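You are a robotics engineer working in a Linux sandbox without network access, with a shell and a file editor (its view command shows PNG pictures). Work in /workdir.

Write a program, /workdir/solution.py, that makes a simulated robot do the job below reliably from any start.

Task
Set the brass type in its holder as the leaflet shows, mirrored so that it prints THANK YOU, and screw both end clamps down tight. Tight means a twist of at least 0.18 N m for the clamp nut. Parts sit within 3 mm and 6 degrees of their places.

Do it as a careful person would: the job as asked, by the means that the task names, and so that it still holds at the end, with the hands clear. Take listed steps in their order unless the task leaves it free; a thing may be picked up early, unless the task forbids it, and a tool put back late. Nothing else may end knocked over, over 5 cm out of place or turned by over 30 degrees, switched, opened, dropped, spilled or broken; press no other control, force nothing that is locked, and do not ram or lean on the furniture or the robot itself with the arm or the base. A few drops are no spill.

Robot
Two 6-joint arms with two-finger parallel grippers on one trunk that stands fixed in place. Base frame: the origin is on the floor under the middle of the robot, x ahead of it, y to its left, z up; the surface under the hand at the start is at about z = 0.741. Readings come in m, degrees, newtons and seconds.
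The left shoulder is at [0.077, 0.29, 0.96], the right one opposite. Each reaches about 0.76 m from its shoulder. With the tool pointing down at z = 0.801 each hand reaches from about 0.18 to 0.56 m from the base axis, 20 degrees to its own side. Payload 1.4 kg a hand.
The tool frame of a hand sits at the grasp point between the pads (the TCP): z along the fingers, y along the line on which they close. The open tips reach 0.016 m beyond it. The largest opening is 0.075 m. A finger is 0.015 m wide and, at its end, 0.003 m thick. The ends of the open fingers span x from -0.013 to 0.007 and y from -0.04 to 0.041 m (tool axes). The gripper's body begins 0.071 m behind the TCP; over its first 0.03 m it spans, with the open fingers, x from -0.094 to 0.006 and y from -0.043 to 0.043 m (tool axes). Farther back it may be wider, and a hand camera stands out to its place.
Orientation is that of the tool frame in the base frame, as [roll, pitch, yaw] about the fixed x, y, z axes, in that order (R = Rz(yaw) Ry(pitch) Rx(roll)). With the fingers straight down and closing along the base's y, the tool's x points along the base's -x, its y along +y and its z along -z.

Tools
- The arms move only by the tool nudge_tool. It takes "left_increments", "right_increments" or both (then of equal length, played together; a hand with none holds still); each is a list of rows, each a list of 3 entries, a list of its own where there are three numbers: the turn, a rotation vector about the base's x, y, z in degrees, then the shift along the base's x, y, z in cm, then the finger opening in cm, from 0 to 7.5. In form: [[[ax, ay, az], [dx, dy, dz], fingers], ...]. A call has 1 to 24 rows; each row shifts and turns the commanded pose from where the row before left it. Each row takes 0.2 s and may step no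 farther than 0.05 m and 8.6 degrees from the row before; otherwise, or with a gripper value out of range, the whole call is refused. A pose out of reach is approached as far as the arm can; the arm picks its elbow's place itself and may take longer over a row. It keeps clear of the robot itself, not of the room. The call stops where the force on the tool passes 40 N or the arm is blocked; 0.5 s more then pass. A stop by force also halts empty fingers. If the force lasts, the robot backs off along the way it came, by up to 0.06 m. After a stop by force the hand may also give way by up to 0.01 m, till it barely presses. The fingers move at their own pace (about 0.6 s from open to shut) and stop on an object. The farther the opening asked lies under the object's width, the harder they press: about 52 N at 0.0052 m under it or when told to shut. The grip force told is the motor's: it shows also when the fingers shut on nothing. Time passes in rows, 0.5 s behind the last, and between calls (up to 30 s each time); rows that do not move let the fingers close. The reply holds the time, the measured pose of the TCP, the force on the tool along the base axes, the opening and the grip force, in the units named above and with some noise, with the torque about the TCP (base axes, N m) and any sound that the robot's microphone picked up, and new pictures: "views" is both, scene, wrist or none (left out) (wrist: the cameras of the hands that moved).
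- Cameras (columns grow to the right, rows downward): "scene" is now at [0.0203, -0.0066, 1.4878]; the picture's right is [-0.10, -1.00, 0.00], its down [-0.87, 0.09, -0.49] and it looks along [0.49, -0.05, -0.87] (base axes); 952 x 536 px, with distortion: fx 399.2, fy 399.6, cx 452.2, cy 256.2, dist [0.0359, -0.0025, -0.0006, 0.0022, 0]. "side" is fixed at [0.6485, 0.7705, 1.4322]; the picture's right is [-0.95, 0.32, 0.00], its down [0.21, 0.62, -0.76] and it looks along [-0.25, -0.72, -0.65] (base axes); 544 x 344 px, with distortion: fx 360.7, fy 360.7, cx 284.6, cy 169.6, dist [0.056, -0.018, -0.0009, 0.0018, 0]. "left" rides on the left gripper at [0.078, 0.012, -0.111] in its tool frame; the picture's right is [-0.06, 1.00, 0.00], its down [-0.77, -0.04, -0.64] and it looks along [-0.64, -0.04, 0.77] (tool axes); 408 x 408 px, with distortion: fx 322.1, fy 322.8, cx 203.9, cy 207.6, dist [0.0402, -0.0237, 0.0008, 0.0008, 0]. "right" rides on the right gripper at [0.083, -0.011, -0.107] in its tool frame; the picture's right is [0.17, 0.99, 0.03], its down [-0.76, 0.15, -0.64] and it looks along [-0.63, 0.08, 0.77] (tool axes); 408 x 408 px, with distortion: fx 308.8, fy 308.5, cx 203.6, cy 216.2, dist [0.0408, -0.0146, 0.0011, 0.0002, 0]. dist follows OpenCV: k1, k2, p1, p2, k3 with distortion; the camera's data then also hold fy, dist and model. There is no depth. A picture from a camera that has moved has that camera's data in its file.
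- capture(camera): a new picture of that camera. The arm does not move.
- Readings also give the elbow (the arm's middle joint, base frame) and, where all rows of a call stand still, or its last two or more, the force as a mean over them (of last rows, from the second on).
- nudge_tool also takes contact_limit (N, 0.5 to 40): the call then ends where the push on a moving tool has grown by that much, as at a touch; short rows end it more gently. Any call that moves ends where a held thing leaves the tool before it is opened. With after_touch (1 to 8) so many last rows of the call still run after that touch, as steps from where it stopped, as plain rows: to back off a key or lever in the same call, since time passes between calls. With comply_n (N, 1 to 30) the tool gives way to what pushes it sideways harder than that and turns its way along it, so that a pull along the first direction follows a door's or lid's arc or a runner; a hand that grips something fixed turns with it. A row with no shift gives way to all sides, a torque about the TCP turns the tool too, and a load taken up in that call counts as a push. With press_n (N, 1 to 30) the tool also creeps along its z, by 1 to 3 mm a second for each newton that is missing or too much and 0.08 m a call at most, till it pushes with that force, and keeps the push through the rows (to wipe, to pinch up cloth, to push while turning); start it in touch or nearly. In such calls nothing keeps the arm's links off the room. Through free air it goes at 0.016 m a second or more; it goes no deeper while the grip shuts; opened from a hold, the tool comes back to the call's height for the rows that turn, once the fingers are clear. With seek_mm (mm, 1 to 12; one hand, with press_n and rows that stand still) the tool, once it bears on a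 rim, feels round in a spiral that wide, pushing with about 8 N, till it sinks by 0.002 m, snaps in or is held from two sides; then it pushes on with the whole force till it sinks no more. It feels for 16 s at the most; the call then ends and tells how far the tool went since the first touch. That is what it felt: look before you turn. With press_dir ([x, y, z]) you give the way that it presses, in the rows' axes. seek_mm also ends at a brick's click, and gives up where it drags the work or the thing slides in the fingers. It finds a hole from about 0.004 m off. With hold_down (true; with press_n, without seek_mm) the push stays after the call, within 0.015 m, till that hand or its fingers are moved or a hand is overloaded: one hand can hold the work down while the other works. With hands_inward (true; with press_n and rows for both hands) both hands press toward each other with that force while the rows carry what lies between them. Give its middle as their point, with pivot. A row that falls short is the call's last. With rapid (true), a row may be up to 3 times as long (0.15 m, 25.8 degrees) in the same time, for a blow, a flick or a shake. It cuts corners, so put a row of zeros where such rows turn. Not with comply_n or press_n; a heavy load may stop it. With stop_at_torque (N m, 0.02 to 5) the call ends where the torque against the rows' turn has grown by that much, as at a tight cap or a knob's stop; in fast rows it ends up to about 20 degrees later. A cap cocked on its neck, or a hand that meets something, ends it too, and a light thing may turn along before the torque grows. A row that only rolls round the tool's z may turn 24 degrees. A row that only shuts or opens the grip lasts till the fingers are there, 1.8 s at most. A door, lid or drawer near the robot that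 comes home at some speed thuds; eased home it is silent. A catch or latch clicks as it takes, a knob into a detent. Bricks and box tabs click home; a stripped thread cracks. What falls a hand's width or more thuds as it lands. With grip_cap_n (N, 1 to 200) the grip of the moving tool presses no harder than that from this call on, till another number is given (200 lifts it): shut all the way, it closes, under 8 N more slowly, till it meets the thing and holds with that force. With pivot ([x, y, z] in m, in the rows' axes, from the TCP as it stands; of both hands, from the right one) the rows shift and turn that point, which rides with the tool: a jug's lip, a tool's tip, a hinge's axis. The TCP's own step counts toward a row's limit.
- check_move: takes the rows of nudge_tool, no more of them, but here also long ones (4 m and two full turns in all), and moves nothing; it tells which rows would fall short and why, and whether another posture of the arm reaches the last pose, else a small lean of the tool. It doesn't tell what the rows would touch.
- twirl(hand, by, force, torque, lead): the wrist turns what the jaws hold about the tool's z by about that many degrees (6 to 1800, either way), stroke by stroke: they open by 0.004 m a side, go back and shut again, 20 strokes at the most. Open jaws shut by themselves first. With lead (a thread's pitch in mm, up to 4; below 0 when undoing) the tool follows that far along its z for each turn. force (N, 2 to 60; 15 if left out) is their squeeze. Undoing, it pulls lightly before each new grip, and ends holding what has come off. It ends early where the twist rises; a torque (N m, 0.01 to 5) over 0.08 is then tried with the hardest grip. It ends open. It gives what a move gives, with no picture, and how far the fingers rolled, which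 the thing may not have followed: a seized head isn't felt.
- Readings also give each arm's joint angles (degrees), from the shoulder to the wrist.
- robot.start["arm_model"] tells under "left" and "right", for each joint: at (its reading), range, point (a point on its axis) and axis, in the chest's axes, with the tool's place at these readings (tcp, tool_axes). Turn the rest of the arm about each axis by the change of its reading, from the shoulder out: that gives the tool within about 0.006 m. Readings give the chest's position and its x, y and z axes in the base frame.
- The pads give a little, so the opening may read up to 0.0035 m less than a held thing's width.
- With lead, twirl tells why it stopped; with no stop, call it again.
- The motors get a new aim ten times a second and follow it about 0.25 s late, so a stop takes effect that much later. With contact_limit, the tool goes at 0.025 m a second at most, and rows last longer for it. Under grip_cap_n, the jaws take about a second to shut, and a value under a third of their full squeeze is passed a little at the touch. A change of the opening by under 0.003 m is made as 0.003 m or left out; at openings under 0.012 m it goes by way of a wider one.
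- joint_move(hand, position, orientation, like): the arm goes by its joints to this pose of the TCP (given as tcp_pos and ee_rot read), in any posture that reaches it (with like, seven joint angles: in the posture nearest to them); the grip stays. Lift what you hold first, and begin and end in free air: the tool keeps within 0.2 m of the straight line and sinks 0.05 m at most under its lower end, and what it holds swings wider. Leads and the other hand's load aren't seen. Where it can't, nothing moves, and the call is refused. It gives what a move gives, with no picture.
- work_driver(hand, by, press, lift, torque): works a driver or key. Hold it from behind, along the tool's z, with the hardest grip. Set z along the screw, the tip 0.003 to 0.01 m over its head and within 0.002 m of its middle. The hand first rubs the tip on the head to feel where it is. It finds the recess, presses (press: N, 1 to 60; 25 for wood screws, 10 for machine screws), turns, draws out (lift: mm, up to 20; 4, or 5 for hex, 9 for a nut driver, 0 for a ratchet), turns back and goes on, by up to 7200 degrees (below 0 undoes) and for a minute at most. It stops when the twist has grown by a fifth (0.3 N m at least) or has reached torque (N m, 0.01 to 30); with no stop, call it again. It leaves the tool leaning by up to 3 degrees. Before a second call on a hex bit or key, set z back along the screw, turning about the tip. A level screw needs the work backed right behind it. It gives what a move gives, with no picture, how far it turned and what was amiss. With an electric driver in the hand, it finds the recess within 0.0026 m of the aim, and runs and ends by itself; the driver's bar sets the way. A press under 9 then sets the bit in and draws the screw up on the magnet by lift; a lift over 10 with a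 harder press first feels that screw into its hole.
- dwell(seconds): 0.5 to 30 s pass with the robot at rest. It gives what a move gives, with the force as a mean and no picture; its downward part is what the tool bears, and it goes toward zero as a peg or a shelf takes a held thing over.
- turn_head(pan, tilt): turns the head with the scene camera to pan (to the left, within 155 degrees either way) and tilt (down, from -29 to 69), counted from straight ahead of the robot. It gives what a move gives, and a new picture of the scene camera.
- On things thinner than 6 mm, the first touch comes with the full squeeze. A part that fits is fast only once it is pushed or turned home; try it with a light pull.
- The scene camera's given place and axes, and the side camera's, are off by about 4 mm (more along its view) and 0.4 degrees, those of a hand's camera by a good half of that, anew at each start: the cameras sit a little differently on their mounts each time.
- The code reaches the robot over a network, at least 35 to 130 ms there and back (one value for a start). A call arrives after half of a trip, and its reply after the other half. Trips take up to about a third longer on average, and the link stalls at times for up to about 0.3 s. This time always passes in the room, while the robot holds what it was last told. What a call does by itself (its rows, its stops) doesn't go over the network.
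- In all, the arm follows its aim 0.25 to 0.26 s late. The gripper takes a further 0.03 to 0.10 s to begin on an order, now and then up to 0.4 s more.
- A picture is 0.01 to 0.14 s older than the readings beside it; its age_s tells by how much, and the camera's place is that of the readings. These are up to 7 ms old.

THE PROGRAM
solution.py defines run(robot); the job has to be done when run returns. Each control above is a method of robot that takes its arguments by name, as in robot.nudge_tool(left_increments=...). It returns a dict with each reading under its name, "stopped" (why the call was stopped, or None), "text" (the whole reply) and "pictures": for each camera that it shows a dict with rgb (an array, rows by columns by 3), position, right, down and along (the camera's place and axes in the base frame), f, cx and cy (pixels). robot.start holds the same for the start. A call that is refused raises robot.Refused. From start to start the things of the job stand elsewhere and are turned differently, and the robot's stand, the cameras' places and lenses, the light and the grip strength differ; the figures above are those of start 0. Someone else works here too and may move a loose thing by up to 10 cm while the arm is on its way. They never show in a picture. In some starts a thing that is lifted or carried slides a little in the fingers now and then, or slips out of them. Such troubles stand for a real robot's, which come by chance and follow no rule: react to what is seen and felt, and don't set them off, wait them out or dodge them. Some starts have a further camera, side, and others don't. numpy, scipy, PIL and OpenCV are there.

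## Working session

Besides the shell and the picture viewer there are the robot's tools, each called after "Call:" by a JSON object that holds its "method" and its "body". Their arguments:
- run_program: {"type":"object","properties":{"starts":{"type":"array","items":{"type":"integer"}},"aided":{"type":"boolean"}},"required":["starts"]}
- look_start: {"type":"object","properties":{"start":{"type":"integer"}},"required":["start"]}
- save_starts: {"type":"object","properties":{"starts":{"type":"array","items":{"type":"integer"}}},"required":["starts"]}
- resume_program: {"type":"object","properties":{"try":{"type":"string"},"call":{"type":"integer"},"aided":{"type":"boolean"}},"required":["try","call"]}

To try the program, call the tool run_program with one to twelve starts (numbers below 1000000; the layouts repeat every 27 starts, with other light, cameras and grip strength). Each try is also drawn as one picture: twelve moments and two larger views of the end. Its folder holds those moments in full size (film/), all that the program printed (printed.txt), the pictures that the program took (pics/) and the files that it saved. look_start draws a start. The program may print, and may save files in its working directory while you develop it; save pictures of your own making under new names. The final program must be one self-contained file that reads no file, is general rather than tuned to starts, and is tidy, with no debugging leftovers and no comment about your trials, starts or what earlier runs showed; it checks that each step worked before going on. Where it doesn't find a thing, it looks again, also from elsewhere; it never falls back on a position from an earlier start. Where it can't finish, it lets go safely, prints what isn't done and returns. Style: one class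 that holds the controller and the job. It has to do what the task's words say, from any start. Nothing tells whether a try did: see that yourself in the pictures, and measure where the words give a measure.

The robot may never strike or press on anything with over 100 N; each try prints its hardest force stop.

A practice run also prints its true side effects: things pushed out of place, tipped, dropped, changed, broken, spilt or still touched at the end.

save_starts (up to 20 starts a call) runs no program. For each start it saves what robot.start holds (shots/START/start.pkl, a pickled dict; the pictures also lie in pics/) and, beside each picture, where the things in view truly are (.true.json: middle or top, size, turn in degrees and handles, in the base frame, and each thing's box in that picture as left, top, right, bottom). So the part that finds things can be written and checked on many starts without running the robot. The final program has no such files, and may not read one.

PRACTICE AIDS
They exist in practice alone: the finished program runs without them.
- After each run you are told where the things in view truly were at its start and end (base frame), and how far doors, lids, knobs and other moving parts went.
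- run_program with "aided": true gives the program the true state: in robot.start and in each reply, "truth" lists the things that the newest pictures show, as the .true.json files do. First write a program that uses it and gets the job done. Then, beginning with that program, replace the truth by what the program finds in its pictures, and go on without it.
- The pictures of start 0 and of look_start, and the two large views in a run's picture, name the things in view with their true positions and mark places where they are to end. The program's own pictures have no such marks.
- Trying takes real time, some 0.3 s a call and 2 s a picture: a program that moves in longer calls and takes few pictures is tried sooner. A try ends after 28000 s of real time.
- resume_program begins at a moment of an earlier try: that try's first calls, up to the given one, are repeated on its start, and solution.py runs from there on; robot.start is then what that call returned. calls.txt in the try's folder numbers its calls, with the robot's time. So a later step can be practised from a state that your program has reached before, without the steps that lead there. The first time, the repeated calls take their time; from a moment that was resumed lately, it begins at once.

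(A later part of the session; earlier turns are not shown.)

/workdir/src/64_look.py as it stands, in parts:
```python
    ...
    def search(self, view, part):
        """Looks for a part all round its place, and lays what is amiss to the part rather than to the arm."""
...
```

```bash
cd /workdir/dev; cat check.py; ls ../runs/043_start1000; for r in 039 040 041 042; do python3 check.py $r 2>/dev/null | cut -c1-260; done
```

```text
from core import *
np.set_printoptions(precision=1,suppress=True,linewidth=200)
def report(T):
    nuts=[t for t in T if tname(t)=='nut']; d={tname(t):t for t in T}
    if len(nuts)<2 or 'T' not in d: return 'incomplete truth'
    a,b=(np.array(t['centre'][:2]) for t in nuts)
    if np.linalg.norm(a-d['T']['centre'][:2])>np.linalg.norm(b-d['T']['centre'][:2]): a,b=b,a; nuts=nuts[::-1]
    H=upright([*(a+b)/2,0],np.arctan2(*(a-b)[::-1])); out=[f'studs {np.linalg.norm(a-b)*1e3:.1f} nutyaw',*[round(wrap(t['yaw']*DEG-yaw_of(H))/DEG) for t in nuts]]
    for s in leaflet():
        if s.name=='nut': continue
        e=min((between(H@s.seat,tpose(t,BEVEL)) for t in T if tname(t)==s.name),key=lambda e:abs(e[0]))
        out.append(f"{s.name[:2]}({e[0]*1e3:.1f},{e[1]*1e3:.1f},{wrap(e[5],np.pi if s.name in REVERSIBLE else 2*np.pi)/DEG:.0f})")
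    return ' '.join(map(str,out))
if __name__=='__main__':
  for r in sorted(glob.glob('/workdir/runs/'+sys.argv[1]+'*')):
    L=pickle.load(open(r+'/log.pkl','rb'))
    print(r.split('/')[-1],report(L[-1]['r'].get('truth',[])))
calls.txt
film
film.png
pics
printed.txt
solution.py
039_start147 studs 239.0 nutyaw 35 105 cl(-0.9,0.9,0) T(-0.4,-0.3,0) H(0.2,0.3,0) A(0.1,0.6,0) N(-0.6,0.8,0) K(-1.2,0.2,-1) he(-1.1,0.4,-1) Y(-0.4,0.7,-1) O(-0.7,-0.1,-1) U(-0.4,0.3,-1) cl(0.3,-1.0,0)
039_start33 studs 239.0 nutyaw 26 98 cl(0.3,0.2,1) T(-0.2,0.2,1) H(0.5,0.3,1) A(0.5,0.3,1) N(0.9,0.4,1) K(1.3,-0.5,1) he(1.5,-0.4,-0) Y(1.3,0.6,1) O(1.0,-0.3,1) U(0.4,-0.2,1) cl(-0.7,0.0,-0)
039_start35 studs 239.1 nutyaw -107 164 cl(-0.7,0.8,0) T(-1.2,0.8,0) H(-0.5,0.4,0) A(-0.5,1.0,-1) N(-0.2,0.5,-1) K(0.3,0.1,-1) he(0.5,0.6,0) Y(1.3,0.1,0) O(-0.0,0.6,-1) U(-0.6,0.2,-1) cl(0.3,-0.2,0)
039_start39 studs 479.4 nutyaw 53 -173 cl(-69.2,-73.3,-67) T(120.6,8.6,-11) H(120.6,12.3,-11) A(120.9,16.1,-11) N(79.2,28.1,66) K(301.3,14.6,4) he(132.2,-198.6,-51) Y(-136.1,-75.2,-165) O(492.1,-41.0,30) U(-81.7,106.0,-84) cl(-170.1,73.3,113)
039_start47 studs 99.0 nutyaw 174 -65 cl(-69.8,-0.9,73) T(-37.8,-44.3,73) H(-26.5,-59.4,73) A(-13.7,-76.7,73) N(-0.6,-94.0,73) K(10.8,-111.0,72) he(24.7,-128.3,72) Y(38.4,-147.5,72) O(259.5,-228.7,-86) U(299.1,104.9,118) cl(-52.0,84.6,-140)
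039_start53 studs 239.5 nutyaw -180 90 cl(-0.5,-0.1,0) T(-0.1,0.1,0) H(-0.4,0.2,0) A(0.5,-0.6,0) N(0.9,-0.4,0) K(1.3,-0.3,0) he(1.5,-0.0,0) Y(2.2,0.2,0) O(1.9,-0.5,0) U(1.3,-0.2,0) cl(-0.5,-0.3,-1)
039_start54 studs 239.0 nutyaw 115 165 cl(-0.7,-0.2,-1) T(-0.2,-0.4,-1) H(-0.5,-0.5,-1) A(0.5,0.3,-1) N(0.8,0.2,-1) K(1.3,0.0,-1) he(1.6,-0.1,-1) Y(1.3,-0.3,-1) O(1.0,0.6,-1) U(1.4,0.4,0) cl(0.3,-0.2,-1)
039_start55 studs 228.3 nutyaw -87 13 cl(-5.9,-0.4,158) T(83.4,-17.1,158) H(115.0,-23.3,-22) A(149.8,-30.0,158) N(184.0,-36.5,-22) K(217.4,-43.0,159) he(254.4,-50.0,159) Y(292.6,-58.2,158) O(368.7,-240.2,31) U(360.9,-140.5,84) cl(-233.4,0.4,-22)
039_start56 studs 267.1 nutyaw 139 -51 cl(14.4,-0.3,152) T(101.3,-22.0,152) H(132.2,-29.5,-28) A(166.1,-37.9,152) N(200.4,-46.3,-28) K(119.8,101.8,93) he(127.3,-71.9,-65) Y(391.9,-28.5,134) O(401.8,53.1,17) U(129.8,-121.2,-82) cl(-253.7,0.3,-28)
039_start57 studs 239.5 nutyaw -10 93 cl(-0.5,0.6,1) T(-0.3,0.2,1) H(0.3,0.0,1) A(0.3,0.1,1) N(0.5,0.1,1) K(0.9,0.0,1) he(-0.1,-0.7,-0) Y(-0.5,-0.4,-0) O(0.1,-0.4,1) U(0.5,-0.3,1) cl(0.5,0.3,-0)
039_start58 studs 239.3 nutyaw -122 -180 cl(0.4,0.6,0) T(0.9,0.3,0) H(1.5,0.1,0) A(1.5,-0.0,0) N(1.9,-0.1,0) K(0.3,-0.2,-1) he(0.5,-0.2,0) Y(0.2,-0.2,-1) O(-0.0,0.7,-1) U(0.4,0.6,0) cl(0.4,-0.4,0)
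039_start68 studs 239.2 nutyaw 67 14 cl(-0.6,-0.7,-1) T(-0.2,0.1,-1) H(0.5,0.4,-1) A(0.5,-0.3,-1) N(0.8,0.9,-1) K(1.3,0.2,0) he(1.5,0.4,0) Y(1.2,0.6,0) O(0.9,0.8,0) U(0.3,1.0,0) cl(0.4,-0.4,0)
040_start39 studs 576.3 nutyaw -110 -159 cl(-108.6,-3.4,-53) T(43.2,-17.3,-138) H(202.7,-43.2,-36) A(57.2,-50.4,-23) N(37.8,107.9,3) K(235.7,139.6,19) he(122.2,-108.6,-37) Y(-168.8,-57.2,-151) O(434.5,118.5,44) U(-157.3,123.0,-70) cl(-130.7,3.4,127)
040_start47 studs 104.7 nutyaw -88 -11 cl(-173.7,-351.5,17) T(-35.1,98.9,54) H(-347.0,-627.2,-89) A(-167.0,-253.7,71) N(16.7,-187.0,-26) K(-202.0,-425.8,147) he(-205.1,-369.2,-43) Y(-252.1,-441.9,-97) O(114.4,-371.6,-79) U(164.6,-41.3,116) cl(-65.6,351.5,-163)
040_start54 studs 336.9 nutyaw 92 18 cl(-53.1,75.0,-159) T(150.5,-248.3,117) H(50.2,42.4,-67) A(195.2,-130.7,-52) N(-163.1,160.4,84) K(96.2,177.7,-82) he(43.4,-272.0,91) Y(108.4,-74.1,131) O(36.9,-111.8,34) U(350.5,-347.5,102) cl(-186.2,-75.0,21)
040_start55 studs 77.7 nutyaw 149 4 cl(48.6,89.8,-129) T(-28.4,-90.1,-83) H(-11.1,49.2,-72) A(492.9,223.9,125) N(467.1,162.3,-2) K(246.6,69.8,-155) he(109.2,-131.1,-82) Y(374.9,17.0,68) O(508.1,6.9,77) U(436.2,52.0,131) cl(-287.9,-89.8,51)
040_start56 incomplete truth
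040_start58 studs 225.6 nutyaw -35 -159 cl(-61.4,-95.4,-78) T(133.8,-47.5,99) H(-89.1,142.3,-53) A(-255.9,81.5,95) N(-2.4,106.1,-83) K(-57.1,100.2,-43) he(-143.2,-33.9,44) Y(-4.4,300.1,128) O(35.8,-134.4,41) U(234.7,12.7,-64) cl(-71.5,-210.6,29)
041_start39 studs 620.3 nutyaw -143 -160 cl(-130.7,-8.7,-54) T(-9.0,23.3,-136) H(180.2,-56.0,-36) A(34.2,-57.3,-24) N(171.7,-34.1,-11) K(214.8,132.1,17) he(97.2,-115.8,-38) Y(-191.9,-58.7,-152) O(414.5,106.6,43) U(-177.1,121.9,-71) cl(-108.6,8.7,126)
041_start47 studs 107.7 nutyaw -39 -35 cl(-317.5,-320.7,-7) T(-4.3,53.5,30) H(-582.4,-477.1,67) A(-35.2,-50.6,12) N(-68.3,-207.3,-50) K(-363.6,-329.9,123) he(-341.8,-269.1,-67) Y(-412.5,-308.5,-121) O(-47.4,-385.2,77) U(133.9,-96.1,92) cl(78.2,320.7,173)
041_start54 studs 350.8 nutyaw 101 18 cl(-60.9,77.6,-159) T(146.3,-243.9,117) H(42.7,45.4,-67) A(189.6,-126.2,-52) N(-171.9,160.7,84) K(87.2,180.7,-82) he(39.5,-269.8,91) Y(23.6,120.2,-125) O(31.2,-110.1,34) U(347.4,-342.5,102) cl(-178.4,-77.6,21)
041_start55 studs 201.4 nutyaw 89 -8 cl(123.1,-68.0,171) T(-48.1,-50.3,-143) H(89.9,18.1,48) A(500.3,-317.6,65) N(443.3,-309.7,-62) K(258.8,58.2,123) he(29.8,-112.1,-142) Y(299.9,-252.4,8) O(366.6,-357.0,17) U(379.4,-256.1,71) cl(-362.4,68.0,-9)
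041_start56 studs 195.0 nutyaw -47 53 cl(-78.3,120.4,-36) T(245.6,-289.3,161) H(33.9,-299.5,-57) A(110.4,-128.1,105) N(-212.2,-14.8,9) K(-10.7,36.4,142) he(-12.7,-121.6,-86) Y(250.8,-170.7,113) O(291.1,-91.5,-4) U(-24.5,-147.5,-103) cl(-161.0,-120.4,144)
041_start58 studs 226.4 nutyaw -32 -104 cl(-55.9,-98.1,-75) T(136.6,-42.4,102) H(-96.1,134.4,-50) A(-259.3,63.9,98) N(-7.5,101.0,-80) K(-270.0,152.0,106) he(-137.8,-48.2,47) Y(-100.5,275.1,126) O(43.5,-141.2,44) U(234.4,15.3,-61) cl(-61.0,-201.8,32)
042_start39 studs 239.0 nutyaw 38 93 cl(-0.8,-0.1,0) T(-0.5,0.7,0) H(0.2,0.3,0) A(0.1,0.6,0) N(-0.6,0.8,-1) K(-0.2,0.3,0) he(-0.1,0.5,0) Y(-0.4,0.7,0) O(0.2,1.0,0) U(0.6,0.3,0) cl(1.3,-1.0,0)
042_start47 studs 239.1 nutyaw 102 153 cl(1.2,-1.0,-1) T(0.5,-0.6,-1) H(1.2,-0.1,-1) A(1.2,-0.4,-1) N(1.4,-0.6,0) K(-0.1,0.2,-1) he(-0.0,0.0,0) Y(0.6,-0.1,0) O(1.2,-0.4,0) U(-0.3,0.6,-1) cl(0.3,0.0,-1)
042_start54 studs 239.0 nutyaw 118 169 cl(-0.7,-1.2,-1) T(-0.2,-0.4,-1) H(0.5,-0.5,-1) A(0.5,-0.7,-1) N(0.9,-0.8,-1) K(1.3,0.0,-1) he(0.6,-0.1,-1) Y(1.3,-0.3,-1) O(1.0,0.6,-1) U(0.4,0.4,0) cl(0.3,-0.2,-1)
042_start55 studs 238.5 nutyaw 118 118 cl(1.0,-0.1,0) T(1.2,-0.0,0) H(0.8,0.1,0) A(1.7,0.1,0) N(1.0,-0.1,0) K(1.4,0.0,0) he(2.5,-0.0,0) Y(1.0,0.6,0) O(-0.4,0.3,0) U(-0.0,0.2,0) cl(-0.0,-0.3,0)
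042_start56 studs 240.0 nutyaw 103 67 cl(0.8,-1.2,-1) T(0.3,-0.2,-1) H(1.0,-0.3,-1) A(1.0,-0.3,-1) N(1.3,0.6,0) K(0.8,0.5,-1) he(1.1,-0.6,-1) Y(0.8,0.4,-1) O(1.5,0.3,-1) U(-0.1,0.2,-1) cl(0.8,-1.0,0)
042_start58 studs 239.3 nutyaw -123 -179 cl(-0.6,0.7,0) T(-0.1,0.3,0) H(0.5,0.1,0) A(0.6,0.0,0) N(0.9,-0.1,0) K(0.3,-0.2,1) he(-0.5,-0.2,0) Y(0.3,0.8,0) O(-0.1,-0.3,-1) U(0.3,-0.4,-1) cl(-0.6,-0.5,-1)
042_start61 studs 238.5 nutyaw 148 7 cl(-0.0,-0.2,0) T(0.4,0.0,0) H(1.2,1.1,0) A(1.1,0.3,0) N(-0.6,0.7,0) K(-0.1,0.8,0) he(0.0,0.1,0) Y(-0.3,0.4,0) O(-0.6,0.7,0) U(-0.2,0.9,0) cl(-0.0,-0.2,0)
042_start63 studs 239.3 nutyaw -59 66 cl(0.4,-0.3,-0) T(0.6,0.3,-0) H(0.3,-0.5,-0) A(1.3,-0.3,-0) N(1.5,-0.2,-0) K(1.9,0.0,-0) he(2.0,0.0,-0) Y(2.6,0.0,-0) O(2.2,0.0,-0) U(0.6,-0.1,1) cl(-0.6,-0.4,-0)
042_start68 studs 239.2 nutyaw -62 102 cl(0.3,0.6,0) T(0.8,0.1,0) H(0.5,0.4,0) A(1.5,0.7,0) N(0.9,-0.1,0) K(1.3,0.2,0) he(1.5,0.4,0) Y(1.2,0.6,0) O(0.9,0.8,0) U(-0.7,0.9,-1) cl(0.4,-0.6,-1)
042_start70 studs 239.1 nutyaw -15 42 cl(0.3,-0.2,1) T(-0.2,-0.3,-0) H(0.5,0.2,-0) A(0.5,-0.3,-0) N(0.9,-0.9,-0) K(1.4,-0.4,-0) he(2.5,0.1,-0) Y(2.3,-0.5,-0) O(1.0,-0.1,-0) U(0.4,-0.6,-0) cl(0.3,-0.2,1)
042_start78 studs 239.5 nutyaw 10 9 cl(-0.6,0.6,0) T(-0.3,-0.2,0) H(0.3,-0.0,0) A(0.3,-0.1,0) N(0.5,-0.1,0) K(0.9,-0.0,-2) he(1.0,-0.2,0) Y(-0.5,0.4,0) O(0.1,0.4,0) U(-0.5,0.2,0) cl(0.5,-0.3,0)
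042_start89 studs 239.1 nutyaw -111 166 cl(0.3,0.6,-1) T(-0.2,-0.2,0) H(0.5,0.4,0) A(0.5,1.0,-1) N(0.8,0.5,-1) K(1.3,0.1,-1) he(1.5,0.6,-1) Y(0.3,0.1,-1) O(-0.0,0.6,0) U(-0.6,0.2,0) cl(0.3,-0.4,-1)
```

```bash
cd /workdir; cat src/60_control.py; cat src/90_run.py; grep -n "TYPE_WIDTH =\|STUD_PLACE\b.*=\|CLAMP_NOSE.*=" -A1 src/20_shapes.py
```

```text
# ---------------------------------------------------------------- the controller and the job

class Setback(Exception):
    """A step that did not work."""


class Typesetter:
    """Moves both arms, keeps the estimate of the bench up to date and does the job step by step."""

    def __init__(self, robot):
        self.robot = robot
        self.belief = Record(mean=np.zeros(0), spread=np.zeros((0, 0)))
        self.arms = [self.make_arm(hand, side) for hand, side in (("left", 1), ("right", -1))]
        self.bench_slot = add_unknowns(self.belief, [0.741], [10 * MM])
        self.head_slots = add_unknowns(self.belief, np.zeros(6), np.r_[3 * MM, 3 * MM, 5 * MM, np.full(3, 0.3 * DEG)])
        self.holder_slots = add_unknowns(self.belief, np.zeros(4), np.ones(4))
        self.parts, self.steps, self.zigzag = [], leaflet(), 90 * DEG
        self.first_view = self.room = None
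        self.take_readings(robot.start)

    def make_arm(self, hand, side):
        start = self.robot.start
        chain = make_chain(start["arm_model"][hand], pose(start["chest position"], np.transpose(start["chest axes"])))
        arm = Record(hand=hand, side=side, chain=chain, slots=add_unknowns(self.belief, 0 * ARM_SIGMA, ARM_SIGMA),
                     joints=chain.zero, command=chain.zero, lag=FRICTION_LAG.copy(), opening=FULL_OPENING, passed=(),
                     mount=None, mount_spread=MOUNT_SPREAD, parked=False, adrift=True, held=None, grip=None, looks=None)
        for swing, reach in ((-40, 0.42), (0, 0.35)):
            joints = solve_joints(chain, polar_pose(chain, side * swing * DEG, reach, 0.8))
            assimilate(self.belief, lambda mean: true_pose(chain, mean[arm.slots], joints), arm.slots,
                       forward(chain, joints), np.diag([1, 1, 1, 0, 0, 0]) / (7 * MM) ** 2)
        return arm

    # ------------------------------------------------------------ readings and estimates

    def call(self, control, **arguments):
        reply = getattr(self.robot, control)(**arguments)
        self.take_readings(reply)
        return reply

    def take_readings(self, reply):
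        for arm in self.arms:
            if arm.hand + "_tcp_pos" not in reply:
                continue
            arm.reading = pose(reply[arm.hand + "_tcp_pos"],
                               Rotation.from_euler("xyz", reply[arm.hand + "_ee_rot"], degrees=True).as_matrix())
            coarse = np.array(reply[arm.hand + "_joint angles"])[MOVING_JOINTS] * DEG
            motors = solve_joints(arm.chain, arm.reading)
            if motors is None or np.abs(motors - coarse).max() > 0.4 * DEG:
                motors = coarse
            joints = arm.joints
            for passed in (motors,) if reply.get("stopped") else (*arm.passed, motors):
                joints = np.clip(joints, passed - BACKLASH, passed + BACKLASH)
            moved = (np.abs(joints - arm.joints) - 0.15 * DEG).clip(0)
            kept = np.exp(-moved / (4 * DEG) - moved.sum() / (60 * DEG))
            fade_unknowns(self.belief, arm.slots[PLAY], kept, PLAY_SIZE)
            arm.joints, arm.passed = joints, ()
            arm.width, arm.twist = reply[arm.hand + "_width"], reply[arm.hand + "_wrist_torque"][2]
            if reply.get("stopped"):
                arm.command, arm.adrift = motors, True

    def tool(self, arm, mean=None):
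        return true_pose(arm.chain, (self.belief.mean if mean is None else mean)[arm.slots], arm.joints)

    def joints_for(self, arm, tool):
        return readings_for(arm.chain, self.belief.mean[arm.slots], tool)

    def bench(self, mean=None):
        return (self.belief.mean if mean is None else mean)[self.bench_slot[0]]

    def standing(self, slots, level, mean=None):
        x, y, rise, yaw = (self.belief.mean if mean is None else mean)[slots]
        return upright((x, y, self.bench(mean) + level + rise), yaw)

    def relocate(self, slots, place, shift, turn, rise=0.0):
        """Begins a thing's estimate anew from this place, with so much doubt."""
        reset_unknowns(self.belief, slots, [*place[:2, 3], 0, yaw_of(place)], [shift, shift, rise, turn])

    def add_part(self, name, point, level=0.0):
        self.parts.append(Record(name=name, level=level, slots=add_unknowns(self.belief, [*point[:2], 0, 0], [0] * 4)))
        return self.parts[-1]

    def forget(self, part):
        self.parts = [other for other in self.parts if other is not part]

    def holder(self, mean=None):
        return self.standing(self.holder_slots, PLATE_THICKNESS, mean)

    def place_of(self, part, mean=None):
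        return self.standing(part.slots, part.level, mean)

    def middle_of(self, part):
        return apply(self.place_of(part), (*PLANS[part.name][0][:2], 0))

    def remoteness(self, point):
        return min(polar_of(arm.chain, pose(point))[1] for arm in self.arms)

    def lying(self):
        return [part for part in self.parts if all(part is not arm.held for arm in self.arms)]

    def obstacles(self, but=None):
        return np.vstack([ground_plan("holder", self.holder())]
                         + [ground_plan(part.name, self.place_of(part)) for part in self.lying() if part is not but])


def run(robot):
    Typesetter(robot).work()
5:TYPE_WIDTH = {name: width * MM for name, width in zip(ROW, (15.5, 17.0, 18.2, 17.6, 16.5, 21.0, 17.6, 18.9, 17.1))}
6-TYPE_DEPTH, TYPE_BODY, TYPE_HEIGHT = 21.0 * MM, 21.1 * MM, 22.6 * MM
--
32:CLAMP_NOSE, CLAMP_TAIL, CLAMP_WIDTH, CLAMP_HEIGHT, CLAMP_HOLE = 37.7 * MM, 12.9 * MM, 20.7 * MM, 10.8 * MM, 3.6 * MM
33-CLAMP_MIDDLE = (CLAMP_TAIL - CLAMP_NOSE) / 2
--
43:STUD_PLACE, STUD_RADIUS, STUD_HEIGHT = 119.65 * MM, 3 * MM, 18.2 * MM
44-
```

```bash
cd /workdir; python3 - <<'E'
import re,glob,collections,numpy as np
rows=[]
def vec(l): return np.array([float(x) for x in re.findall(r'-?\d+\.?\d*',l[l.rindex('['):])])
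for f in sorted(glob.glob('runs/04[26]*/notes.txt')):
    mv=None;g=None;out=[];final=[];pr=False
    for l in open(f):
        m=re.search(r'MOVE (.*?) (left|right) ([\d.]+) ([\d.]+)',l)
        if m: mv=m.groups()
        if 'CHECKPOINT proofread' in l: pr=True
        if '  grounded' in l: g=vec(l)
        m=re.search(r'SITS (\S+)',l)
        if m and m[1] not in('clamp','nut'):
            s=vec(l)
            if pr: final.append(f"{s[0]:.1f}")
            else:
                out.append(f"{m[1][:2]}{mv[1][0]}{float(mv[2]):.0f}/{float(mv[3]):.0f}:{g[0]:.1f}>{s[0]:.1f}")
                rows.append((mv[1],float(mv[2]),float(mv[3]),g[0],s[0]))
    print(f[5:-10],' '.join(out),'|',' '.join(final))
for a in('left','right'):
    r=np.array([x[1:] for x in rows if x[0]==a]); print(a,len(r),'g',r[:,2].mean(),r[:,2].std(),'s',r[:,3].mean(),r[:,3].std(),'d',(r[:,3]-r[:,2]).mean(),(r[:,3]-r[:,2]).std())
E
```

```text
042_start39 Tr180/29:-0.6>-0.7 Hr0/36:-1.2>-1.1 Ar180/36:-0.7>-0.4 Nl195/42:0.3>0.3 Kl0/36:0.4>1.9 hel0/36:-0.9>-0.5 Yl345/29:0.6>1.2 Ol0/29:0.4>0.8 Ul0/29:1.1>1.0 | -0.1 -0.2 -0.2 0.1 1.0 0.7 0.6 0.9 1.0
042_start47 Tr180/15:0.3>0.3 Hr0/15:0.2>0.9 Al0/22:0.3>0.6 Nr0/22:0.6>1.3 Kl345/15:-0.4>0.5 hel0/15:-0.3>0.1 Yl0/15:-1.0>-0.2 Ol165/5:0.8>1.6 Ul0/29:-0.6>-1.6 | 0.8 0.9 1.4 1.5 0.4 0.3 0.5 1.0 -0.5
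042_start54 Tl0/22:-0.4>0.1 Hr0/15:-0.2>-0.0 Al345/15:-0.5>0.2 Nr0/15:0.2>0.8 Kr180/15:0.1>0.6 her180/15:0.5>1.2 Yr180/29:-0.1>-0.1 Or0/22:0.5>1.4 Ul15/15:0.1>1.4 | -0.1 0.2 0.5 0.6 1.4 1.0 1.2 1.1 1.2
042_start55 Tr180/22:0.5>0.3 Hr180/22:-0.2>0.4 Al180/5:0.8>1.2 Nr0/29:0.0>0.6 Kl180/5:-0.2>1.0 hel180/5:0.7>1.5 Yl180/22:0.8>1.8 Ol0/36:-1.1>0.2 Ul180/15:-0.4>0.5 | 0.7 0.9 1.3 0.8 1.5 2.0 1.5 -0.0 0.4
042_start56 Tr180/15:0.6>0.4 Hr0/15:0.2>0.8 Ar180/15:-0.1>-0.0 Nr180/22:0.9>0.8 Kr180/15:0.7>1.2 her180/15:0.1>0.9 Yr180/15:-0.2>0.4 Or180/22:1.1>1.8 Ul0/15:0.8>0.9 | 0.4 1.2 1.0 1.4 1.2 1.3 1.2 1.4 0.3
042_start58 Tr180/22:-1.2>-0.9 Hr0/22:-1.5>-0.6 Al0/22:-0.2>0.1 Nr0/29:-1.1>-0.4 Kl345/15:0.5>1.0 hel0/15:-0.4>0.0 Yl0/15:0.0>0.5 Ol0/29:-0.1>-1.1 Ul0/15:0.0>-1.2 | -0.5 -0.7 0.1 0.2 0.4 -0.6 -0.2 -0.5 -0.0
042_start61 Tl0/42:-0.4>0.1 Hl180/36:-0.0>-1.0 Al0/36:0.5>0.1 Nl0/29:0.5>0.2 Kl0/29:0.9>0.3 hel345/29:0.6>0.7 Yl0/22:-1.0>-0.6 Ol0/22:0.1>-0.4 Ul180/5:0.2>-0.4 | 0.4 0.3 1.1 0.0 -0.1 -0.3 -0.1 0.2 -0.1
042_start63 Tl0/36:-0.3>0.7 Hr0/29:0.3>-0.0 Al345/22:-0.7>-1.0 Nl0/15:-0.8>-0.4 Kl180/5:-0.2>0.1 hel180/5:1.2>1.3 Yl180/15:0.7>0.7 Ol180/15:0.8>2.3 Ul180/15:0.8>1.2 | 0.2 0.2 0.4 0.8 1.5 2.1 2.1 2.2 1.0
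042_start68 Tr180/15:-0.4>-0.5 Hr180/15:0.1>0.5 Ar180/15:-0.3>0.7 Nl0/36:0.4>-0.4 Kl0/15:-1.2>-0.7 her180/29:-0.2>0.3 Yr180/29:0.7>1.3 Ol180/5:1.0>1.6 Ul0/15:-1.2>-0.7 | 0.1 0.6 0.8 0.4 0.9 1.4 1.3 1.1 -0.7
042_start70 Tl0/29:-0.1>0.1 Hl180/22:0.5>0.4 Ar180/15:-0.7>-0.6 Nr180/22:0.4>0.5 Kr180/15:0.9>1.2 her180/15:1.3>1.8 Yl0/15:-0.8>-0.3 Or0/15:1.0>1.6 Ur180/22:0.1>0.5 | -0.0 0.6 0.4 0.9 1.4 2.1 1.7 1.3 -0.0
042_start78 Tr180/15:-0.7>-0.9 Hl180/15:0.2>0.2 Ar180/22:-0.3>0.1 Nr0/22:-0.6>-0.0 Kl180/5:0.8>1.2 hel180/15:0.4>1.3 Yl0/15:-1.1>-0.7 Ol0/36:0.9>0.4 Ul0/15:-1.1>-0.1 | -0.3 0.1 0.4 0.5 1.4 0.6 -0.3 0.2 -0.6
042_start89 Tr180/15:-0.7>-0.5 Hr0/29:-0.8>-0.2 Al0/29:0.3>-0.5 Nl0/29:0.3>-0.6 Kr180/15:0.4>0.7 her180/22:0.6>1.3 Yr180/22:-0.2>0.3 Ol180/15:-0.2>0.3 Ul0/5:0.2>1.1 | 0.1 0.5 0.1 0.5 1.4 1.8 0.4 0.3 0.6
046_start1006 Tl0/36:-0.2>0.5 Hl180/36:-0.1>-0.7 Al0/36:1.0>0.5 Nl0/29:0.0>-0.2 Kl0/29:-0.0>-0.4 hel345/29:-0.4>-0.4 Yl0/22:0.1>0.1 Ol0/22:-0.0>0.2 Ul180/5:0.3>1.1 | 0.1 0.4 0.7 -0.6 -0.3 -0.1 0.3 0.5 1.2
046_start1007 Tr180/15:-0.4>-0.5 Hr0/29:-0.6>-0.4 Al0/29:0.1>1.7 Nl0/29:0.4>1.3 Kr180/15:-0.8>-0.3 her180/22:0.5>1.4 Yr180/22:1.1>1.6 Ol0/15:0.3>0.8 Ul0/5:-0.8>-0.3 | 0.1 0.2 0.8 1.1 1.4 2.1 1.4 0.1 -0.3
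046_start1011 Tr180/29:-0.2>0.2 Hr0/36:-0.5>-0.3 Ar180/36:0.0>-0.0 Nl195/42:0.1>0.1 Kl0/36:0.1>1.3 hel0/36:0.9>1.9 Yl345/29:0.1>0.6 Ol0/29:0.9>1.3 Ul0/29:0.6>1.1 | 0.8 1.0 0.4 0.5 1.4 0.2 -0.1 0.1 0.3
046_start1016 Tr165/36:-0.8>-1.0 Hl180/36:0.9>0.2 Al0/36:0.9>0.5 Nl0/29:0.8>1.3 Kl0/29:-0.1>-0.5 hel0/29:-0.2>-1.3 Yl0/22:0.2>0.3 | 
046_start1017 Tr180/15:0.2>0.2 Hl180/29:-0.5>-1.5 Ar180/15:0.1>0.7 Nl180/22:-0.2>0.0 Kr180/15:1.0>1.5 her180/22:-0.0>0.9 Yl0/15:-0.1>0.4 Ol180/15:-1.5>-0.5 Ul180/5:0.0>0.1 | 0.2 -0.2 0.7 0.6 1.9 2.0 2.0 -0.4 0.1
046_start1033 Tl0/42:0.3>2.3 Hl180/36:-0.1>1.4 Al0/36:1.1>1.8 Nl0/29:0.0>-0.1 Kl0/29:0.1>-0.1 hel345/29:-0.7>-0.3 Yl0/22:0.1>0.1 Ol0/22:-0.3>-0.5 Ul180/5:-0.1>-0.1 | 1.1 0.5 0.7 -1.3 -0.9 -1.0 -0.4 -0.3 0.0
046_start1034 Tr180/15:-1.3>-0.9 Hr0/22:-1.0>-0.7 Al0/29:0.0>1.2 Nl0/29:0.8>1.5 Kr180/15:0.3>0.8 her180/22:0.5>1.5 Yr180/22:0.8>1.6 Ol0/15:-0.4>-0.2 Ul345/15:-1.0>-0.6 | -0.5 -0.5 0.1 0.3 0.9 1.5 1.4 -0.4 -0.1
046_start1038 Tr180/29:-0.1>-0.4 Hr0/36:-0.7>-0.4 Ar180/36:-0.2>-0.1 Nl195/42:1.1>2.5 Kl0/36:0.7>1.5 hel0/36:0.7>0.2 Yl345/29:0.1>1.2 Ol0/29:-0.1>-0.3 Ul0/29:0.4>0.3 | 0.3 0.3 0.3 0.6 -0.2 0.0 -0.1 -0.4 -0.7
left 111 g 0.08648648648648646 0.6064943552668384 s 0.37477477477477483 0.8649812234038178 d 0.28828828828828823 0.6594754588715388
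right 67 g -0.02686567164179103 0.6461324871194112 s 0.3492537313432836 0.7802359257298461 d 0.3761194029850747 0.34036396333039126
```

```bash
cd /workdir; cat dev/ed.py; cat dev/build.py; cat dev/x_gather.py; cat src/62_move.py
```

```text
import glob
def F(n): return glob.glob(f'/workdir/src/{n}_*')[0]
def sub(n,a,b):
    s=open(F(n)).read(); assert s.count(a)>=1,(n,a); open(F(n),'w').write(s.replace(a,b))
def cut(n,a,b,new):
    s=open(F(n)).read(); i=s.index(a); j=s.index(b,i) if b else len(s); open(F(n),'w').write(s[:i]+new+s[j:])
import glob,sys,re
s=''.join(open(f).read() for f in sorted(glob.glob('/workdir/src/*.py')))
res=[a[7:] for a in sys.argv if a.startswith('resume=')]; sys.argv=[a for a in sys.argv if not a.startswith('resume=')]
if res:
    import base64
    run,n=res[0].split(':'); s+='\nRESUME=%r\n'%base64.b64encode(open(f'/workdir/runs/{run}/cp{n}.pkl','rb').read())
if len(sys.argv)>1:
    s=s.replace('share=float(np.average(found, weights=edges[:, 7])))','share=float(np.average(found, weights=edges[:, 7])), debug=(edges, pixels, normals, offsets, weights))')
    s+='\n\n'+open('/workdir/dev/logger.py').read()+''.join('\n'+open(f).read() for f in sys.argv[1:] if f!='-')
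else:
    s=''.join(l for l in s.splitlines(True) if not re.match(r'\s*self\.(note\w*|say|checkpoint)\(',l))
compile(s,'solution.py','exec')
open('/workdir/solution.py','w').write(s)
class G(Logged):
    def work(s):
        s.persist(s.prepare); print(s.persist(s.gather)); s.checkpoint('end')
JOB=G

    # ------------------------------------------------------------ moving

    def anchor(self, arm, joints):
        """Commands the pose outright, so that the rows that follow start from a known one."""
        tool = forward(arm.chain, joints)
        reply = self.call("joint_move", hand=arm.hand, position=tool[:3, 3].tolist(),
                          orientation=Rotation.from_matrix(tool[:3, :3]).as_euler("xyz", degrees=True).tolist())
        if reply["stopped"]:
            raise Setback(reply["stopped"])
        arm.command, arm.adrift = joints, False

    def drive(self, arm, commands, opening=None, passed=(), **stop):
        """Sends the joint commands as rows; False if a stop on torque, when asked for, ended them."""
        arm.opening, arm.parked = arm.opening if opening is None else min(opening, FULL_OPENING), False
        path = bridged(arm.chain, [arm.command, *commands])
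        for first in range(0, len(path) - 1, MOST_ROWS):
            last = min(first + MOST_ROWS, len(path) - 1)
            rows = [[(step[3:] / DEG).tolist(), (100 * step[:3]).tolist(), 100 * arm.opening]
                    for step in steps_along(arm.chain, path[first:last + 1])]
            arm.passed = passed if last == len(path) - 1 else ()
            reply = self.call("nudge_tool", **{arm.hand + "_increments": rows}, **stop)
            if reply["stopped"]:
                self.say("STOPPED", reply["stopped"])
                if stop and "torque" in reply["stopped"]:
                    return False
                raise Setback(reply["stopped"])
            arm.command = path[last]
            if "out of reach" in reply["text"]:
                self.anchor(arm, arm.command)
        return True

    def set_fingers(self, arm, opening):
        self.drive(arm, [arm.command] * 2, opening)

    def reach(self, arm, tool):
        """The joint readings for the pose, or for one that leans out as little farther as the arm needs."""
        across = rotation(polar_of(arm.chain, tool)[0] * EZ) @ EY
        for lean in np.arange(16) * DEG:
            joints = self.joints_for(arm, turned(tool, -lean * across, tool[:3, 3]))
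            if freedom(arm.chain, joints) >= 0:
                return joints
        raise Setback(f"a pose is beyond the {arm.hand} arm's reach")

    def follow(self, arm, tools, pace=1.0, opening=None, **stop):
        """Leads the tool through the poses, asking as much more of each joint as friction holds it back."""
        path = [self.reach(arm, tool) for tool in tools]
        commands, strain, reached, run = [], arm.command - arm.joints, arm.joints, np.zeros(6)
        for joints in eased(arm.chain, [arm.joints, *path], pace):
            step = np.where(np.abs(joints - reached) > 0.12 * DEG, joints - reached, 0)
            strain = np.select([step > 0, step < 0], arm.lag, strain)
            reached, run = reached + step, np.where(step * run < 0, step, run + step)
            commands.append(joints + strain)
        finished = self.drive(arm, commands + commands[-1:], opening, path[:-1], **stop)
        if not stop:
            surprise = (arm.command - arm.joints - arm.lag).clip(-0.4 * DEG, 0.4 * DEG)
            arm.lag += 0.25 * np.array([run > 3 * DEG, run < -3 * DEG]) * surprise
        return finished

    def glide(self, arm, tool, pace=0.3, opening=None):
        """Moves the tool straight to the pose."""
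        start = self.tool(arm)
        step = mismatch(start, tool)
        count = 1 + int(strides(step, 10 * MM, 5 * DEG))
        self.follow(arm, [shifted(turned(start, share * step[3:], start[:3, 3]), share * step[:3])
                          for share in np.arange(1, count + 1) / count], pace, opening)

    def lower(self, arm, tool, point=TIP * EZ):
        """Lets the tool down by small steps, steering a point of it with the wrist, till it is at the pose or borne."""
        outward = rotation(polar_of(arm.chain, tool)[0] * EZ)
        way, heights = np.sign(arm.command - arm.joints - arm.lag.mean(0))[4], []
        while len(heights) < 5 or heights[-5] - heights[-1] > 1.2 * MM:
            radial, sideways, rise = (apply(tool, point) - apply(self.tool(arm), point)) @ outward
            self.say("     lower", -np.array([radial, sideways, rise]) * 1e3, (arm.command - arm.joints) / DEG)
            in_line = np.hypot(radial, sideways) < 1.4 * MM + max(-rise, 0) / 2
            if in_line and rise > -0.8 * MM:
                return
            slopes, command = outward.T @ slopes_at(arm.chain, arm.joints, point)[:3], arm.command.copy()
            if abs(sideways) > 0.3 * MM:
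                change = np.clip(0.7 * sideways / slopes[1, 4], -0.4 * DEG, 0.4 * DEG)
                command[4] += change + (np.sign(change) - way) * 0.15 * DEG
                way = np.sign(change)
            push = 0.55 * radial
            if abs(radial) > 1 * MM:
                command[3] += np.sign(radial) * np.clip(0.4 * abs(radial), 0.7 * MM, 1.6 * MM) / slopes[0, 3]
                push = 0
            shift = outward @ [push, 0, -1.4 * MM * in_line]
            command = solve_joints(arm.chain, shifted(forward(arm.chain, command), shift))
            if freedom(arm.chain, command) < 0:
                return
            self.drive(arm, [command] * 2)
            heights.append(apply(self.tool(arm), point)[2])

    def headroom(self, arm, tool, joints):
        """The hand's distance from the robot's own stand and from the cards, which lean back as they rise."""
        wrist = true_pose(arm.chain, self.belief.mean[arm.slots], np.r_[joints[:4], 90 * DEG, 0])
        points = np.vstack([apply(tool, hand_skin(arm.mount, 35 * MM)), apply(wrist, WRIST_SKIN)])
        shadows = points - (CARD_SLOPE * (points[:, 2:] - self.bench()) + 7 * MM) * EX
        return min(self.room[map_cells(shadows)].min(), points[:, 0].min() - STAND_FRONT)

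    def route(self, arm, start, end):
        """Poses on an arc about the arm's stand, drawn in or out as far as it takes to pass the cards and the robot."""
        first, last = polar_of(arm.chain, start), polar_of(arm.chain, end)
        count = 3 + int(np.abs((last - first) / [4 * DEG, 0.02, 0.02, 10 * DEG, 6 * DEG, 6 * DEG]).max())
        shares, best, widest = np.linspace(0, 1, count)[1:-1], None, -1
        for inward in (0, 0.03, -0.03, 0.06, -0.06, 0.1, -0.1, 0.15, -0.15):
            polars = first + shares[:, None] * (last - first)
            polars[:, 1] -= inward * np.sqrt(np.sin(np.pi * shares))
            tools = [polar_pose(arm.chain, *polar) for polar in polars]
            path = [self.joints_for(arm, tool) for tool in tools]
            if min(freedom(arm.chain, joints) for joints in path) < 0:
                continue
            room = min(self.headroom(arm, tool, joints) for tool, joints in zip(tools, path))
            if room > widest + 3 * MM:
                best, widest = tools, room
            if widest > 40 * MM:
                break
        if widest <= 0:
            raise Setback(f"there is no free way for the {arm.hand} arm")
        return best + [end]

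    def raised(self, tool):
        return shifted(tool, max(self.bench() + TRAVEL_HEIGHT - tool[2, 3], 0) * EZ)

    def travel(self, arm, tool, opening=None):
        """Moves the tool up, across and down to the pose."""
        start, end = self.raised(self.tool(arm)), self.raised(tool)
        if start[2, 3] > self.tool(arm)[2, 3] + 15 * MM:
            self.glide(arm, start)
        if arm.adrift:
            self.anchor(arm, arm.command)
        self.follow(arm, self.route(arm, start, end), 0.7 if arm.held else 1.0, opening)
        if end[2, 3] > tool[2, 3]:
            self.glide(arm, tool)

    def park(self, arm):
        if arm.parked:
            return
        tool = pose((0.3, 0.47 * arm.side, 1.0), tool_axes(30 * DEG * arm.side, 0))
        if self.tool(arm)[2, 3] < tool[2, 3] - 0.06:
            self.travel(arm, tool)
        self.anchor(arm, solve_joints(arm.chain, tool))
        arm.parked = True

    def use(self, arm):
        """Clears the bench for this arm."""
        for other in self.arms:
            if other is not arm:
                self.park(other)
```

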